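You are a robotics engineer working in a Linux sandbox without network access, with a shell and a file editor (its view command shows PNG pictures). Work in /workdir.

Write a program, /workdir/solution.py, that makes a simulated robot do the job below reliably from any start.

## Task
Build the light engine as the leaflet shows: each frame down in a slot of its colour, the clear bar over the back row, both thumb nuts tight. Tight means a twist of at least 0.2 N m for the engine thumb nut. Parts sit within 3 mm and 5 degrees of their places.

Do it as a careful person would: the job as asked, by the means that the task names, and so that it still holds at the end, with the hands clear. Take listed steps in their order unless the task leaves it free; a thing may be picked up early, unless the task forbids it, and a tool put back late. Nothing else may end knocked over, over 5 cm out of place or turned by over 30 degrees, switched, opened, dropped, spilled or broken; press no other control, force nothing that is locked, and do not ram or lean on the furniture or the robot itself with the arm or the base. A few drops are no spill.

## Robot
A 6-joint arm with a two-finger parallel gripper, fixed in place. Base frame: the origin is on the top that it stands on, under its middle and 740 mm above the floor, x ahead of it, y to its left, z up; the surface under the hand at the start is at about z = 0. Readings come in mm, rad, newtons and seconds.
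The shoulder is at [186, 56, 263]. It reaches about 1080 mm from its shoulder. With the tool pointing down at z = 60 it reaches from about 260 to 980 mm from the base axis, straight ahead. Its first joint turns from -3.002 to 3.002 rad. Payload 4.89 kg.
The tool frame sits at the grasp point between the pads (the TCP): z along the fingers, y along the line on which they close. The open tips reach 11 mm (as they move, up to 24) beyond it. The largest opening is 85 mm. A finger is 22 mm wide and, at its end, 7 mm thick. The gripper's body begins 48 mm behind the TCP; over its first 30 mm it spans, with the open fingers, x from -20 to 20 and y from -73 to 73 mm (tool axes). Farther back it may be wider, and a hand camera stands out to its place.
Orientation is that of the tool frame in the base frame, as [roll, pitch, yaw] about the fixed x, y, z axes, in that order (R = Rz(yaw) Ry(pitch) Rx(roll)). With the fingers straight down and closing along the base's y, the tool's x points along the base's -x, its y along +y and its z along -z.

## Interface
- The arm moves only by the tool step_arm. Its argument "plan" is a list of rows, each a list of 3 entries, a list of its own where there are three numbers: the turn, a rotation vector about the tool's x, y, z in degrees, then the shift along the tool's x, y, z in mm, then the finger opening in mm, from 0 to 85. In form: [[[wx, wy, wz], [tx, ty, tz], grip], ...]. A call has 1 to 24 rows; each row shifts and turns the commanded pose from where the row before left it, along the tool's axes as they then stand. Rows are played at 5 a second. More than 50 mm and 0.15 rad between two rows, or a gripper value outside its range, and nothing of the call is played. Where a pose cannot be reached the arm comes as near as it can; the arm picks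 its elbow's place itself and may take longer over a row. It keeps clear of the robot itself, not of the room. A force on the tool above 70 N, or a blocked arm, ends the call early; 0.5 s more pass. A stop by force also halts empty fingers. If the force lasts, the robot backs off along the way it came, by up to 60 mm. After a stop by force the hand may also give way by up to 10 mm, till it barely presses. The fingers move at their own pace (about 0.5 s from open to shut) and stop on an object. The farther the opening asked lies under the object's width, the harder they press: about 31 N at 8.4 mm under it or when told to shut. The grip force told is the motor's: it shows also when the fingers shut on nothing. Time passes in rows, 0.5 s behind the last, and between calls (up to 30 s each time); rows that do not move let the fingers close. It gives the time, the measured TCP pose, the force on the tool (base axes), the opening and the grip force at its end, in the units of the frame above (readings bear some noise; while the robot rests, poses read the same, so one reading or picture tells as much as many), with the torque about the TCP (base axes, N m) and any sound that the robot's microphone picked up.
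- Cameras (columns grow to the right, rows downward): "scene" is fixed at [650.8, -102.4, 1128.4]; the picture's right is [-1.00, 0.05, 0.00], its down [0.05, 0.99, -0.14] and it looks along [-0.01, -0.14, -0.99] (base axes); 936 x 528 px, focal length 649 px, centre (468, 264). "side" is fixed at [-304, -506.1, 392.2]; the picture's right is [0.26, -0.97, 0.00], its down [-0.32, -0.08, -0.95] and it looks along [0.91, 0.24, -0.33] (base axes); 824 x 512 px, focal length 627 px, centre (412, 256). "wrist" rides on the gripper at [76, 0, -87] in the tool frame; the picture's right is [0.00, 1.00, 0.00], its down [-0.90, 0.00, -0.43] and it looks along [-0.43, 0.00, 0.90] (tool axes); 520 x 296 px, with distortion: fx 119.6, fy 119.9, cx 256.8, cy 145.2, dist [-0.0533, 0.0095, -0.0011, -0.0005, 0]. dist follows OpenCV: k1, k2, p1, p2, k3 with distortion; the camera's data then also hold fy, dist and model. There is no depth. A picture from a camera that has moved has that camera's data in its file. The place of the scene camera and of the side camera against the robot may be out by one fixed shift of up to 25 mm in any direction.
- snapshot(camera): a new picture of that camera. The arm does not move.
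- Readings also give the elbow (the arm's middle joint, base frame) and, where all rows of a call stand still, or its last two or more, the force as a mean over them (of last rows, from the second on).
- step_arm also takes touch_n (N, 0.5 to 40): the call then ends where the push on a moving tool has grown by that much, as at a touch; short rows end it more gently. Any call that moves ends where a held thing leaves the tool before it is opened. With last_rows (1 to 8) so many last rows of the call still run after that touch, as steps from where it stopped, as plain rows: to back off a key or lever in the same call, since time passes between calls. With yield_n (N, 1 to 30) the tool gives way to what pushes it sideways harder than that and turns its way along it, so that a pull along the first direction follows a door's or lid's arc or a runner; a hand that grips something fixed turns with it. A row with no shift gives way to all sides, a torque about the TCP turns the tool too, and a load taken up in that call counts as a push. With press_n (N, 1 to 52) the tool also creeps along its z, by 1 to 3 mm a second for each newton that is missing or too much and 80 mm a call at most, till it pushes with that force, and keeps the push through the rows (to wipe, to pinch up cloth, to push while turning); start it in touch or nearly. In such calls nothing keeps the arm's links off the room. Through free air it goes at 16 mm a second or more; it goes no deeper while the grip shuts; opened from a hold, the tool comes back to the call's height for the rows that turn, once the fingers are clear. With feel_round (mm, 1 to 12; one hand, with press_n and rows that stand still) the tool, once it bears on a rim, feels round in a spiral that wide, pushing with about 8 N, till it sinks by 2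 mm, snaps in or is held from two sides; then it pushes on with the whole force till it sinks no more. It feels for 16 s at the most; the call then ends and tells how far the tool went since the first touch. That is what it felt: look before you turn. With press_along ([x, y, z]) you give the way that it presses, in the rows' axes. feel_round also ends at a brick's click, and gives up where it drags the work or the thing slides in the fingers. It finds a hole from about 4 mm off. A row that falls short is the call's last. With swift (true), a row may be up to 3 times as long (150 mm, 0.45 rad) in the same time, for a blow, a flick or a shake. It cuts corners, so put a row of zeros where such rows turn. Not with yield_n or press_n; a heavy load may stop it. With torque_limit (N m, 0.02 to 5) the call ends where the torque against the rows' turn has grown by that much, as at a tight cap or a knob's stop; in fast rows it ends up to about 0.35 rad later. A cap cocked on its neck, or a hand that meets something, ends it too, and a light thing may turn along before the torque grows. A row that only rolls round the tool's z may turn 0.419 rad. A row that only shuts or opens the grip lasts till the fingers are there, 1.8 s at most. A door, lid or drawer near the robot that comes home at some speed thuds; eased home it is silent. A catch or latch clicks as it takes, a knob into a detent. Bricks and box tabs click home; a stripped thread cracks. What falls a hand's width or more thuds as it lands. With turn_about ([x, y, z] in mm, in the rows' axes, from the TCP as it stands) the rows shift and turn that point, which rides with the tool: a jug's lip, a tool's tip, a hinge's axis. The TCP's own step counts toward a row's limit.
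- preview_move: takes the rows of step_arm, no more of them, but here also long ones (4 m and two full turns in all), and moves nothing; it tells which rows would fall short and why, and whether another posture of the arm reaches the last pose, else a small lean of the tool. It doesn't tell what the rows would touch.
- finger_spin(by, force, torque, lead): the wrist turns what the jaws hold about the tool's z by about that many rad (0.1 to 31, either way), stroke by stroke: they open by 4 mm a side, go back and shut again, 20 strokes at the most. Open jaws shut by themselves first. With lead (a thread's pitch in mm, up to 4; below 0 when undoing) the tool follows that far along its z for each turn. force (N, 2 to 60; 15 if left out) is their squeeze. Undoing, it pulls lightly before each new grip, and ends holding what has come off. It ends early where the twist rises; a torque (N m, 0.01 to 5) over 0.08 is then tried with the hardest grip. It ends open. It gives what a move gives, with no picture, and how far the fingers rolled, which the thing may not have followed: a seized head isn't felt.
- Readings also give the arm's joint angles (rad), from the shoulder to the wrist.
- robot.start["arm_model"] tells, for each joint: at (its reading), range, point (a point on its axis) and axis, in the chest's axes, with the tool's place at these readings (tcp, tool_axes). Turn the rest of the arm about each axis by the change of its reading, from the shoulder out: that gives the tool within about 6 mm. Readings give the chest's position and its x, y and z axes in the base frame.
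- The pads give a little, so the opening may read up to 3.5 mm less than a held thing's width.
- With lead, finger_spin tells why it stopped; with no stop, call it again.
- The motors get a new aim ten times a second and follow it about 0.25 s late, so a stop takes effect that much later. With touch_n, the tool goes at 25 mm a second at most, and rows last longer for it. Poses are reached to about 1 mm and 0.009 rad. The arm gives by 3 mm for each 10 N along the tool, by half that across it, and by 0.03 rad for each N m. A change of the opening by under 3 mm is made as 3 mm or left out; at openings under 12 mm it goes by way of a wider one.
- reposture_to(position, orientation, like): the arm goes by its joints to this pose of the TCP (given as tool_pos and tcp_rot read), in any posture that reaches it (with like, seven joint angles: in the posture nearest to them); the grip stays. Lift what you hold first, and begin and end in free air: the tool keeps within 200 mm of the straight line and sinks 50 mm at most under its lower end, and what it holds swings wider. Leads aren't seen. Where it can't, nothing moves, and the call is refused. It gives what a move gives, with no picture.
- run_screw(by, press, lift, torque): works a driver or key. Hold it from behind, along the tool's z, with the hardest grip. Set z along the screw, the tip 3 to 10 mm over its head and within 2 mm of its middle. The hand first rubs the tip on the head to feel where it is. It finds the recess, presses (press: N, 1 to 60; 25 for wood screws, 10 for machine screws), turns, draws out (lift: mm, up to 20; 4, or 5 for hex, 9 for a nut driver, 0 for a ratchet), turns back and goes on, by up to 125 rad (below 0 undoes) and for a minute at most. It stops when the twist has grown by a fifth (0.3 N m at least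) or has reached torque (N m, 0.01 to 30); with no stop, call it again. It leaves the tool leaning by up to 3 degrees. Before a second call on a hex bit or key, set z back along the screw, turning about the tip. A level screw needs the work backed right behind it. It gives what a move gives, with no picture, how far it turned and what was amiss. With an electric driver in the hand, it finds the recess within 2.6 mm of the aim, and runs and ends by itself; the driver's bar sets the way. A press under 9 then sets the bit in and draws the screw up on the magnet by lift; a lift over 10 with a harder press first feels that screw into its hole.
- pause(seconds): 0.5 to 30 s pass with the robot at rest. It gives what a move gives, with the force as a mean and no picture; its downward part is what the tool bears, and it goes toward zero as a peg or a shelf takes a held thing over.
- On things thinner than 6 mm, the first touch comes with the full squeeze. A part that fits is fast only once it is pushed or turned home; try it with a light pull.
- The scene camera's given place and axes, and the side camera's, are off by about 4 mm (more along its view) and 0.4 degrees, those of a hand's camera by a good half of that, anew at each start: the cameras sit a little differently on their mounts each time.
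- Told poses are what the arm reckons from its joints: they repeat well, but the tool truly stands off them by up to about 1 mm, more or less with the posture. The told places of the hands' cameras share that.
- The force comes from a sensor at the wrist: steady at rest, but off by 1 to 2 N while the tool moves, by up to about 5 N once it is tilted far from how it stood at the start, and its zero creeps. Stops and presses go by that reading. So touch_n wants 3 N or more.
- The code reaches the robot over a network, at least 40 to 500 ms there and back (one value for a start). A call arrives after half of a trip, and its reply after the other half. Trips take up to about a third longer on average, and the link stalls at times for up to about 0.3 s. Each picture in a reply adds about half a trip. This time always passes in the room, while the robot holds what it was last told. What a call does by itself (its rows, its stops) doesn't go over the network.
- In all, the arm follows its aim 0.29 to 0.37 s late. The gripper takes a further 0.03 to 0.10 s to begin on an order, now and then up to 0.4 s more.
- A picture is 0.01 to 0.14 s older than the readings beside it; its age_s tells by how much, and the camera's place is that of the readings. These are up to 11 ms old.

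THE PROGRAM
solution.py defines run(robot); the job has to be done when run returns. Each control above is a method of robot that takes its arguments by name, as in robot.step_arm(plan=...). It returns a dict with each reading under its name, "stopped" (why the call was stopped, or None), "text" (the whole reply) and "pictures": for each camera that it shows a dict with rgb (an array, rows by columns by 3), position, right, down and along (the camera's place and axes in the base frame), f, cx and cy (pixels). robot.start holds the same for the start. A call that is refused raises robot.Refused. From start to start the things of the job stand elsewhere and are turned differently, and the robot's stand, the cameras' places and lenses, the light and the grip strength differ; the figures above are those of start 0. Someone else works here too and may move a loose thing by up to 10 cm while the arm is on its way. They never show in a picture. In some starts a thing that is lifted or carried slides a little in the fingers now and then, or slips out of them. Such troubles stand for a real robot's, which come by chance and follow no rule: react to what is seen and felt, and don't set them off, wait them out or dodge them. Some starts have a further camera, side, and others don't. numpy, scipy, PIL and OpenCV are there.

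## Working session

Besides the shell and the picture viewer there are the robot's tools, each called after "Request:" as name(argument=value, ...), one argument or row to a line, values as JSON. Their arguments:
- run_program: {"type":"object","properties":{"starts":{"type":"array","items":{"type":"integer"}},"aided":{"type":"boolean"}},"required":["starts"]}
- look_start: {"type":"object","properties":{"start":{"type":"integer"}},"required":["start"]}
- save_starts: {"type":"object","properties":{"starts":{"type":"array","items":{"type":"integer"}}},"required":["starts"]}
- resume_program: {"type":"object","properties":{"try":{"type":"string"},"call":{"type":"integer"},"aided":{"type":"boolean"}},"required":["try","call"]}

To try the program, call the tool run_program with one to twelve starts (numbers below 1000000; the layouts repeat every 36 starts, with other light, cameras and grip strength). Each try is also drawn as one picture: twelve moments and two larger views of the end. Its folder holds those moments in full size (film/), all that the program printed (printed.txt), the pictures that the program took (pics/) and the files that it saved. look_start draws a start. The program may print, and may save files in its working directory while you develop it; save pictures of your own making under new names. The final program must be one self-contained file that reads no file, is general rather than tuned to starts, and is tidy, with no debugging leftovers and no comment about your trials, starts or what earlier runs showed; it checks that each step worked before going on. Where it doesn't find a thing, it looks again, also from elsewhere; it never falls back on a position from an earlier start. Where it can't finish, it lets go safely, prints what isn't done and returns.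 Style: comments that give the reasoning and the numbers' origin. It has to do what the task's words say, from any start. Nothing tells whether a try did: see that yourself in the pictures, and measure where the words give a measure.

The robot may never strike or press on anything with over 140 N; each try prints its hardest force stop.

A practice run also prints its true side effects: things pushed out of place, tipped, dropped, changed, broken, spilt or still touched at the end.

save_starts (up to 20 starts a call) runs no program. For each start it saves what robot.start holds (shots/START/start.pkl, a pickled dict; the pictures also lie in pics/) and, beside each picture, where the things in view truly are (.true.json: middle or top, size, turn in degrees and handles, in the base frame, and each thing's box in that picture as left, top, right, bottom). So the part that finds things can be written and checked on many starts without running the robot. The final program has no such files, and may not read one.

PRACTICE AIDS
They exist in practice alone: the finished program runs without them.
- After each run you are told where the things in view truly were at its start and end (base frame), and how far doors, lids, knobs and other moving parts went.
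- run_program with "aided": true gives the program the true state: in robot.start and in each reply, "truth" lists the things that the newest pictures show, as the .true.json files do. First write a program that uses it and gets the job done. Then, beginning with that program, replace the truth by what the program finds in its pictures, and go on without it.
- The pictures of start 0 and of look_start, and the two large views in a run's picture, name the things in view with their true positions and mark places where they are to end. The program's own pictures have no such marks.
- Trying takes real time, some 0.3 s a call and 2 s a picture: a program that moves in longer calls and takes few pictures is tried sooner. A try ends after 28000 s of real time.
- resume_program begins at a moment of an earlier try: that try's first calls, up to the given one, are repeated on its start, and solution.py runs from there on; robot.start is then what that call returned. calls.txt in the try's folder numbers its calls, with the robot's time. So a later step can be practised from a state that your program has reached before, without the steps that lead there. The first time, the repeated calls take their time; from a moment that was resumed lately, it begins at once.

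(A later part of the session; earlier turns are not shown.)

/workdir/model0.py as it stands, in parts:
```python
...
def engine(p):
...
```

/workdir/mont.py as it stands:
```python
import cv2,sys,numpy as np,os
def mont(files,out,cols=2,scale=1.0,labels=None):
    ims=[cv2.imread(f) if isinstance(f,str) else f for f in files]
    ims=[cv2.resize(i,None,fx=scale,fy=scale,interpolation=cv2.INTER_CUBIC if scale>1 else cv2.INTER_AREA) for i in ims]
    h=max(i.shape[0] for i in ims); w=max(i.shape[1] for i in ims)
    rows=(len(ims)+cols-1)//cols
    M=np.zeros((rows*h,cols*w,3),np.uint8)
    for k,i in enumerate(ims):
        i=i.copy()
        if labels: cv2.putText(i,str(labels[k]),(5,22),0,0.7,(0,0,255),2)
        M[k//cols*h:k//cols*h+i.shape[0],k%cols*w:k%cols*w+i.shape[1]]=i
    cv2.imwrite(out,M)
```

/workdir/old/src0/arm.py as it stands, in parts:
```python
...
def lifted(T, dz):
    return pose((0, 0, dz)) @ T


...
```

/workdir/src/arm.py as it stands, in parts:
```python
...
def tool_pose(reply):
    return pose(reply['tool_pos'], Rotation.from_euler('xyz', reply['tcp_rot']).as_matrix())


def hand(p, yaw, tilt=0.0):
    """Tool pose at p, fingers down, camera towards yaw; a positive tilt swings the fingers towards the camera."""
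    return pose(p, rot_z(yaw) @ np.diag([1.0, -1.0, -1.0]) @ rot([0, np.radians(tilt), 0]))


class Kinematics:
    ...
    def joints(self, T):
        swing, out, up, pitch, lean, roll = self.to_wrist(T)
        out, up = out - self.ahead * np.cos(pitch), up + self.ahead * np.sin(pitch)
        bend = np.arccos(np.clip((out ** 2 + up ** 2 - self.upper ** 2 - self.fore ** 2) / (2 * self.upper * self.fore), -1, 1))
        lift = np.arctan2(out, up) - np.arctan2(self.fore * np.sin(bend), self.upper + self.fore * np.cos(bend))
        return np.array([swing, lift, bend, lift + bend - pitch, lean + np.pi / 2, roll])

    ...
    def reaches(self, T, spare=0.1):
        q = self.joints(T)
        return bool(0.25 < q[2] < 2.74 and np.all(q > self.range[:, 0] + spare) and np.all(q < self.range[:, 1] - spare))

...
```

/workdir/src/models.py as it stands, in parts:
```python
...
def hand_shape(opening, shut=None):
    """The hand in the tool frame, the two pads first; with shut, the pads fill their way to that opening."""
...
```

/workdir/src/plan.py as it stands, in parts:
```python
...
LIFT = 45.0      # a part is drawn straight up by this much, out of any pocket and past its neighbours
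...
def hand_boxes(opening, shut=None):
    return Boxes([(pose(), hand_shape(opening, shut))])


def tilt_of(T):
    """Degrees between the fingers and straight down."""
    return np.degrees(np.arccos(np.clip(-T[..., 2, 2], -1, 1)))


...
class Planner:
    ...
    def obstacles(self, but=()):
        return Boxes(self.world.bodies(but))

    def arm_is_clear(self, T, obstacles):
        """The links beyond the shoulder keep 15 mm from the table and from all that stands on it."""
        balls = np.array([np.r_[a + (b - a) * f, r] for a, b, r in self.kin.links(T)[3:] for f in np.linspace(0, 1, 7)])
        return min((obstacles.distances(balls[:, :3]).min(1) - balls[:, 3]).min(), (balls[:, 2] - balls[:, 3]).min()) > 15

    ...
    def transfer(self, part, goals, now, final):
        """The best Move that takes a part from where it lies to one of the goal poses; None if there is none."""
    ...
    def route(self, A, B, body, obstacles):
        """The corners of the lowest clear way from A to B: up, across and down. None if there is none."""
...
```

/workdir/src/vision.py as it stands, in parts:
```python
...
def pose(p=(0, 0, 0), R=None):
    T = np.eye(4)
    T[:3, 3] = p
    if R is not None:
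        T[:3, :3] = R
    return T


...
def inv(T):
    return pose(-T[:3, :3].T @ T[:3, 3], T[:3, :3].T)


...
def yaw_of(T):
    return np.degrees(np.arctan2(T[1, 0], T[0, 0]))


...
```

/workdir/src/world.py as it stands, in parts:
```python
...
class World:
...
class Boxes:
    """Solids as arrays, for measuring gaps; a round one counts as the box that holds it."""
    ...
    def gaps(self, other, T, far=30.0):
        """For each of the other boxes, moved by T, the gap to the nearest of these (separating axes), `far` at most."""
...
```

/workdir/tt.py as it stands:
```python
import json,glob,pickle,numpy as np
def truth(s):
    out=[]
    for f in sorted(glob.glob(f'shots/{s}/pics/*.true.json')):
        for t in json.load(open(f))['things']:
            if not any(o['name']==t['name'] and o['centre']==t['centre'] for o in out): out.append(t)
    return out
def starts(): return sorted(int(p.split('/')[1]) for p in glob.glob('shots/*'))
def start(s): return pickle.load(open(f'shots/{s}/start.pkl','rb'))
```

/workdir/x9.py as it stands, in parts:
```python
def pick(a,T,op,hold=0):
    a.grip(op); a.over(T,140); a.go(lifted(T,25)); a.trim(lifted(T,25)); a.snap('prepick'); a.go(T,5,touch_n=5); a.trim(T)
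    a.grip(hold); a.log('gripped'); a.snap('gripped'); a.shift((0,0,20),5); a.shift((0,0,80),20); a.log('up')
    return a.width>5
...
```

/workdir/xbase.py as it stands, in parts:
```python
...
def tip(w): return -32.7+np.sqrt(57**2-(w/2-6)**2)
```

```bash
cd /workdir && cat > t18.py <<'EOF'
import sys; sys.path.insert(0,'src')
from plan import *
from arm import *
from tt import *
import time, multiprocessing as mp
np.set_printoptions(suppress=True,precision=1,linewidth=200)
ORDER={-1:'green orange brown purple brown red orange'.split(),1:'teal white yellow pink blue brown white'.split()}
W=World()
def load(s):
    L=pickle.load(open('lay/%d.pkl'%s,'rb'))
    W.engine.T=L['engine'];W.leaflet.T=L['leaflet']
    for p,T in zip(W.parts,L['parts']): p.T=T
    for r,T in zip(W.racks,L['racks']):
        r.T=T
        if T is None: continue
        l=inv(W.engine.T)@T
        if l[1,1]<0: r.T=T=T@HALF_TURN[1]
        for c,P in zip(ORDER[int(np.sign(l[0,3]))],POCKETS[::-1]):
            p=[p for p in W.parts if p.name==c and p.T is None]
            if p: p[0].T=T@P
    return W
def one(s):
    W=load(s);S=start(s);k=Kinematics(S);P=Planner(W,k);now=tool_pose(S);out=[];t0=time.time()
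    for p,(kind,seat) in zip(W.parts,W.steps):
        if p.T is None: out.append(kind.name[:3]+':?'); continue
        t=time.time();m=P.transfer(p,[W.engine.T@seat],now,True)
        if m is None: out.append('%s:NONE(r%.0f,%.0f %.0fs)'%(kind.name[:3],np.hypot(*(p.T[:2,3]-k.base[:2])),np.hypot(*((W.engine.T@seat)[:2,3]-k.base[:2])),time.time()-t))
        else:
            now=m.place.T
            body=Boxes([(pose(),hand_shape(m.width)),(inv(m.G),kind.solids)])
            r=P.route(lifted(m.pick.T,LIFT),lifted(m.place.T,LIFT),body,P.obstacles([p]))
            if tilt_of(now)>1 or m.pick.cost+m.place.cost>1.5 or r is None or len(sys.argv)==2: out.append('%s:t%.0f w%.0f o%.0f/%.0f c%.1f/%.1f z%.0f %s'%(kind.name[:3],tilt_of(now),m.width,m.pick.opening,m.place.opening,m.pick.cost,m.place.cost,m.G[2,3]-tip(m.width),'NOROUTE' if r is None else ''))
        p.T=W.engine.T@seat
    print(s,'%.0fs'%(time.time()-t0),' | '.join(out),flush=True)
if __name__=='__main__':
    ss=[int(a) for a in sys.argv[1:]] or starts()
    with mp.Pool(2) as p: p.map(one,ss,1)
EOF
export OMP_NUM_THREADS=1 OPENBLAS_NUM_THREADS=1; time python3 t18.py 12; time python3 t18.py
```

```text
12 19s pri:t0 w30 o44/44 c0.0/0.5 z12  | red:t0 w36 o50/50 c0.0/0.0 z28  | gre:t30 w6 o20/16 c1.1/1.8 z27  | blu:t0 w36 o50/50 c0.0/0.0 z28  | bro:t0 w36 o50/50 c0.0/0.0 z28  | bro:t0 w36 o50/50 c0.0/0.0 z28  | bro:t0 w36 o50/50 c0.0/0.0 z28  | yel:t0 w36 o50/50 c0.0/0.0 z28  | pur:t0 w36 o50/50 c0.0/0.0 z28  | ora:t7 w36 o50/50 c0.2/0.2 z28  | ora:t0 w36 o50/50 c0.0/0.0 z28  | tea:t0 w36 o50/50 c0.0/0.0 z28  | pin:t0 w36 o50/50 c0.0/0.0 z28  | whi:t0 w36 o50/50 c0.0/0.0 z28  | whi:t0 w36 o50/50 c0.0/0.0 z28  | fan:t0 w40 o54/54 c0.0/0.0 z24  | len:t0 w40 o54/54 c0.0/0.2 z13  | bar:t0 w14 o28/28 c0.0/0.0 z6  | nut:t8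 w25 o39/39 c0.2/0.2 z8  | nut:t23 w25 o39/39 c0.8/0.8 z6 
0 14s pri:t23 w30 o44/44 c0.8/1.3 z18  | gre:t15 w36 o50/50 c0.5/0.5 z27  | fan:? | len:?
1 17s pri:t30 w30 o44/36 c1.1/2.7 z14  | len:t30 w52 o66/66 c1.1/1.2 z26  | nut:? | nut:?
2 12s gre:t15 w36 o50/50 c0.5/0.5 z27  | ora:t8 w36 o50/50 c0.2/0.2 z28  | fan:?
3 15s gre:t7 w36 o50/50 c0.2/0.3 z28  | fan:t23 w40 o54/54 c0.8/0.8 z27 
5 14s len:t15 w6 o20/20 c0.5/0.5 z42 
6 14s len:t15 w6 o20/20 c0.5/0.5 z42 
7 13s gre:t7 w36 o50/50 c0.2/0.3 z28 
8 13s pri:t8 w30 o44/44 c0.2/1.2 z12  | nut:t8 w25 o39/39 c0.2/0.2 z8 
9 17s gre:t15 w36 o50/50 c0.5/0.5 z27  | ora:t8 w36 o50/50 c0.2/0.2 z28  | fan:t30 w40 o54/54 c1.1/1.1 z-32  | nut:NONE(r362,683 3s)
10 12s pri:NONE(r995,521 3s) | len:t23 w52 o66/66 c0.8/0.8 z32  | nut:?
11 13s pri:t15 w30 o44/36 c0.5/2.1 z13  | nut:t30 w25 o39/39 c1.1/1.1 z5  | nut:t8 w25 o39/39 c0.2/0.2 z8 
12 16s gre:t30 w6 o20/16 c1.1/1.8 z27  | ora:t7 w36 o50/50 c0.2/0.2 z28  | nut:t8 w25 o39/39 c0.2/0.2 z8  | nut:t23 w25 o39/39 c0.8/0.8 z6 
13 11s gre:t15 w36 o50/50 c0.5/0.5 z27  | ora:t7 w36 o50/50 c0.2/0.2 z28  | len:?
15 11s len:t7 w40 o54/54 c0.2/0.3 z15  | nut:t7 w25 o39/39 c0.2/0.2 z8 
16 14s pri:t30 w30 o44/36 c1.1/2.7 z16  | gre:t8 w36 o50/50 c0.2/0.2 z28 
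14 36s pri:t22 w30 o44/44 c0.8/1.3 z19  | red:NONE(r318,408 4s) | gre:NONE(r240,421 2s) | bro:NONE(r259,374 3s) | bro:NONE(r295,504 3s) | pur:NONE(r276,404 3s) | ora:NONE(r247,353 3s) | ora:NONE(r343,369 5s)
17 12s nut:t7 w25 o39/39 c0.2/0.2 z8 
18 15s gre:t7 w36 o50/50 c0.2/0.3 z28  | len:t15 w6 o20/20 c0.5/0.5 z42  | nut:t7 w25 o39/39 c0.2/0.2 z8 
19 14s fan:t8 w40 o54/54 c0.2/0.2 z27  | nut:t8 w25 o39/39 c0.2/0.2 z8 
20 12s nut:t15 w25 o39/39 c0.5/0.5 z6 
21 14s gre:t7 w36 o50/50 c0.2/0.3 z28  | fan:t15 w40 o54/54 c0.5/0.5 z-32  | len:t15 w6 o20/20 c0.5/0.5 z42 
22 13s len:t30 w52 o66/66 c1.1/1.2 z26  | nut:t8 w25 o39/39 c0.2/0.2 z8 
23 12s pri:t15 w30 o44/44 c0.5/1.4 z13  | nut:?
24 13s fan:t7 w12 o26/26 c0.2/0.2 z30  | len:t7 w6 o20/20 c0.2/0.3 z41  | nut:t7 w25 o39/39 c0.2/0.2 z8 
25 13s gre:t15 w6 o20/12 c0.5/1.2 z31  | bro:t8 w6 o20/20 c0.2/0.2 z31  | pur:t8 w36 o50/50 c0.2/0.2 z28  | ora:t23 w36 o50/50 c0.8/0.8 z29 
26 15s fan:t7 w40 o54/54 c0.2/0.2 z27  | len:NONE(r992,573 2s)
27 12s nut:t8 w25 o39/39 c0.2/0.2 z8 
28 11s nut:t7 w25 o39/39 c0.2/0.2 z8 
29 15s fan:t22 w12 o26/26 c0.8/0.8 z-21  | nut:?
30 12s gre:t7 w36 o50/50 c0.2/0.3 z28  | len:t15 w52 o66/66 c0.5/0.5 z28 
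31 14s pri:t15 w30 o44/44 c0.5/0.7 z21  | gre:t15 w36 o50/50 c0.5/0.5 z27  | ora:t7 w36 o50/50 c0.2/0.2 z28 
33 10s pri:t8 w30 o44/36 c0.2/1.8 z19 
32 20s gre:t15 w6 o20/12 c0.5/1.2 z32  | ora:t8 w6 o20/20 c0.2/0.2 z31  | nut:t7 w25 o39/39 c1.2/0.2 z7  | nut:t30 w25 o39/39 c1.1/1.1 z5 
35 12s len:t8 w6 o20/20 c0.2/0.3 z41 
34 16s pri:t7 w30 o44/44 c0.2/1.2 z12  | gre:t8 w36 o50/50 c0.2/0.3 z28  | nut:t22 w25 o35/39 c1.0/0.8 z6 
36 13s pri:t15 w30 o44/36 c0.5/2.1 z13  | gre:t7 w36 o50/46 c0.2/0.4 z27 
37 11s pri:? | len:t23 w6 o20/20 c0.8/0.8 z40  | nut:t8 w25 o39/39 c0.2/0.2 z8  | nut:t23 w25 o39/39 c0.8/0.8 z6 
38 13s gre:t15 w36 o50/50 c0.5/0.5 z27  | ora:t8 w36 o50/50 c0.2/0.2 z28  | nut:t8 w25 o39/39 c0.2/0.2 z8 
40 13s fan:t7 w12 o26/26 c0.2/0.2 z-12  | len:t15 w6 o20/20 c0.5/0.5 z42  | nut:t8 w25 o39/39 c0.2/0.2 z8 
real	0m19.882s
user	0m19.162s
sys	0m0.251s

real	4m34.236s
user	8m57.180s
sys	0m1.052s
```

```bash
cd /workdir && cat > t19.py <<'EOF'
from t18 import *
s=14;W=load(s);S=start(s);k=Kinematics(S);P=Planner(W,k)
print(k.base,k.upper,k.fore,k.beside,k.ahead,k.hand, W.engine.T[:3,3],yaw_of(W.engine.T),[ (r.T[:3,3],yaw_of(r.T)) for r in W.racks])
for p in W.parts[1:15]:
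    ob=P.obstacles([p])
    for tilt in (0,15,30,-15,-30):
      for yaw in (90,-90):
        T=p.T@hand((0,0,45),yaw,tilt)
        q=k.joints(T)
        if np.hypot(*(p.T[:2,3]-k.base[:2]))<350 and p.name in('green','red'): print(p.name,p.T[:2,3],tilt,yaw,np.degrees(q),k.reaches(T),k.reaches(lifted(T,45)),ob.gaps(hand_boxes(46,36),T).min().round(1),P.arm_is_clear(T,ob))
EOF
python3 t19.py
```

```text
[ 60.   0. 263.] 425.0720652429083 392.02348848695175 134.05787 100.01866999999996 242.09014000000002 [ 488.3 -223.    -0. ] -0.22348955647622054 [(array([ 751.5, -263.1,    0. ]), np.float64(-14.405794800355189)), (array([ -62.8, -246.7,    0. ]), np.float64(-86.19934330639795))]
red [-134.7 -251.5] 0 90 [-152.7   13.9  153.4  167.3   90.    23.5] True True -0.4 False
red [-134.7 -251.5] 0 -90 [-152.7   13.9  153.4  167.3   90.  -156.5] True True -0.4 False
red [-134.7 -251.5] 15 90 [-156.9   13.7  145.5  145.    85.1   18.7] True True 4.9 False
red [-134.7 -251.5] 15 -90 [-146.7   23.2  159.5  195.8   97.3 -151.3] False False -8.3 False
red [-134.7 -251.5] 30 90 [-159.7   18.6  136.9  126.5   81.8   14.4] True True 6.6 False
red [-134.7 -251.5] 30 -90 [-138.7   42.6  161.9  229.1  107.7 -146.4] False False -25.4 False
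red [-134.7 -251.5] -15 90 [-146.7   23.2  159.5  195.8   97.3   28.7] False False -8.3 False
red [-134.7 -251.5] -15 -90 [-156.9   13.7  145.5  145.    85.1 -161.3] True True 4.9 False
red [-134.7 -251.5] -30 90 [-138.7   42.6  161.9  229.1  107.7   33.6] False False -25.4 False
red [-134.7 -251.5] -30 -90 [-159.7   18.6  136.9  126.5   81.8 -165.6] True True 6.6 False
green [  44.9 -239.5] 0 90 [-127.6    8.5  166.2  174.7   90.    48.6] False False -31.2 True
green [  44.9 -239.5] 0 -90 [-127.6    8.5  166.2  174.7   90.  -131.4] False False -31.2 True
green [  44.9 -239.5] 15 90 [-139.3    3.9  162.7  154.5   81.1   36. ] False False -35.4 False
green [  44.9 -239.5] 15 -90 [-112.5   20.   166.7  193.5  103.4 -117.1] False False -35.4 False
green [  44.9 -239.5] 30 90 [-147.1    7.7  157.2  138.1   75.9   25.7] False True -37.3 False
green [  44.9 -239.5] 30 -90 [ -97.2   30.6  164.1  201.   119.4 -102.7] False False -40.6 True
green [  44.9 -239.5] -15 90 [-112.5   20.   166.7  193.5  103.4   62.9] False False -35.4 False
green [  44.9 -239.5] -15 -90 [-139.3    3.9  162.7  154.5   81.1 -144. ] False False -35.4 False
green [  44.9 -239.5] -30 90 [-97.2  30.6 164.1 201.  119.4  77.3] False False -40.6 True
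green [  44.9 -239.5] -30 -90 [-147.1    7.7  157.2  138.1   75.9 -154.3] False True -37.3 False
```

View /workdir/shots/14/pics/000_scene.png

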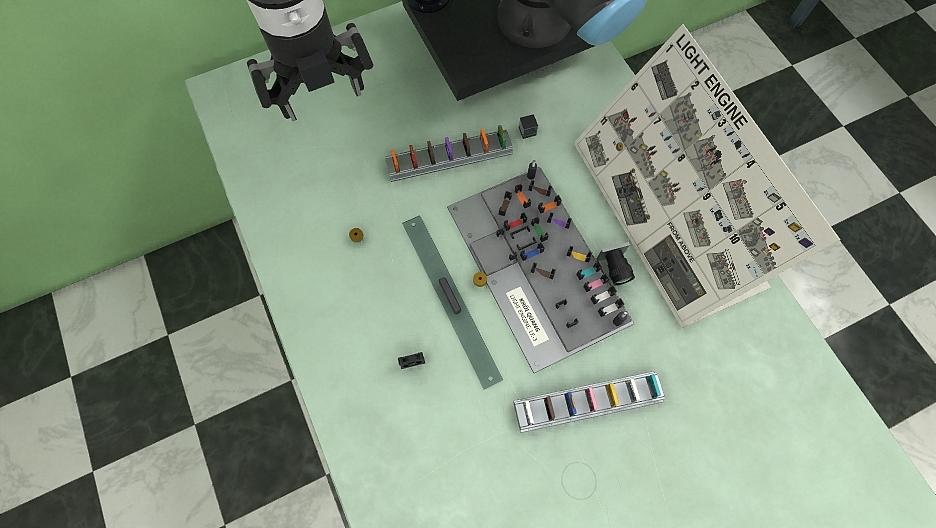

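```bash
cd /workdir && grep -E "^(8|14|27|36|1|13|0) " /tmp/t17.txt; export OMP_NUM_THREADS=1 OPENBLAS_NUM_THREADS=1; python3 t17.py 8 14 27 36 > /dev/null; python3 - <<'EOF'
import cv2
im=cv2.imread('v/a0.png');print(im.shape)
EOF
```

```text
0 eng 0.86 leaf 1.00 [-30.3 175.5] -4 | nut 0.96 nut 0.96 rack 0.93 bar 0.90 prism 0.89 rack 0.87 | [ 1.  -1.5] -4 ['tea0.03 whi0.03 yel0.05 pin0.05 tea0.20 bro0.03 whi0.03', 'gre0.12 ora0.02 bro0.04 pur0.10 bro0.04 ora0.09 ora0.06'] t 1.9 0.3 1.4
1 eng 0.83 leaf 1.00 [-146.6  162. ] -2 | rack 0.94 prism 0.94 bar 0.89 fan 0.88 lens 0.79 rack 0.63 | [ 0.4 -5.1] 1 | [ 0.7 -7.5] -1 ['tea0.04 whi0.03 yel0.05 pin0.06 blu0.17 bro0.05 whi0.03', 'ora0.04 ora0.11 bro0.04 pur0.11 - - -'] t 2.0 0.3 1.5
8 eng 0.82 leaf 1.00 [-36.1 181.7] -2 | nut 0.96 nut 0.95 prism 0.94 rack 0.93 fan 0.91 rack 0.89 bar 0.84 lens 0.75 | [14.2  4.4] 2 | [9.8 7.3] 0 ['tea0.03 whi0.03 yel0.04 pin0.06 blu0.17 bro0.04 whi0.03', 'gre0.38 red0.19 bro0.69 pin0.18 bro0.08 bro0.03 bro0.10'] t 2.0 0.4 1.6
13 eng 0.86 leaf 1.00 [ 10.9 187. ] -2 | nut 0.97 nut 0.96 prism 0.93 rack 0.91 bar 0.88 rack 0.88 fan 0.86 | [13.   6.4] 0 ['tea0.05 whi0.03 yel0.04 pin0.05 blu0.17 bro0.04 whi0.03', 'gre0.11 ora0.02 bro0.05 pur0.10 bro0.05 ora0.11 ora0.06'] t 2.1 0.4 1.6
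14 eng 0.79 leaf 1.00 [ 13.9 188.6] -2 | rack 0.95 fan 0.92 rack 0.91 prism 0.91 bar 0.90 nut 0.90 lens 0.85 nut 0.81 | [-9.7 -3.7] -7 | [-11.4  -4.3] -1 ['tea0.02 whi0.02 yel0.03 pin0.06 blu0.18 bro0.04 whi0.02', 'whi0.09 whi0.09 whi0.10 whi0.10 whi0.11 whi0.11 whi0.14'] t 1.9 0.4 1.6
27 eng 0.87 leaf 1.00 [ 48.5 181.1] 2 | nut 0.94 rack 0.94 prism 0.94 nut 0.92 bar 0.90 rack 0.90 fan 0.88 lens 0.80 | [-2.2 -5.5] 2 | [-1.9 -4.3] 3 ['whi0.03 bro0.04 blu0.14 pin0.05 yel0.02 whi0.03 tea0.03', 'gre0.05 ora0.12 bro0.07 whi0.13 bro0.11 bro0.05 yel0.17'] t 2.0 0.4 1.6
36 eng 0.85 leaf 1.00 [-30.3 175.5] -4 | nut 0.96 nut 0.95 rack 0.93 rack 0.91 prism 0.89 bar 0.88 fan 0.82 lens 0.73 | [-0.6  0.5] 0 | [0.5 5.8] 2 ['whi0.03 bro0.04 blu0.14 pin0.06 yel0.06 whi0.03 tea0.04', 'gre0.07 ora0.05 bro0.04 pur0.12 bro0.04 bro0.11 yel0.17'] t 1.9 0.3 1.6
(740, 1965, 3)
```

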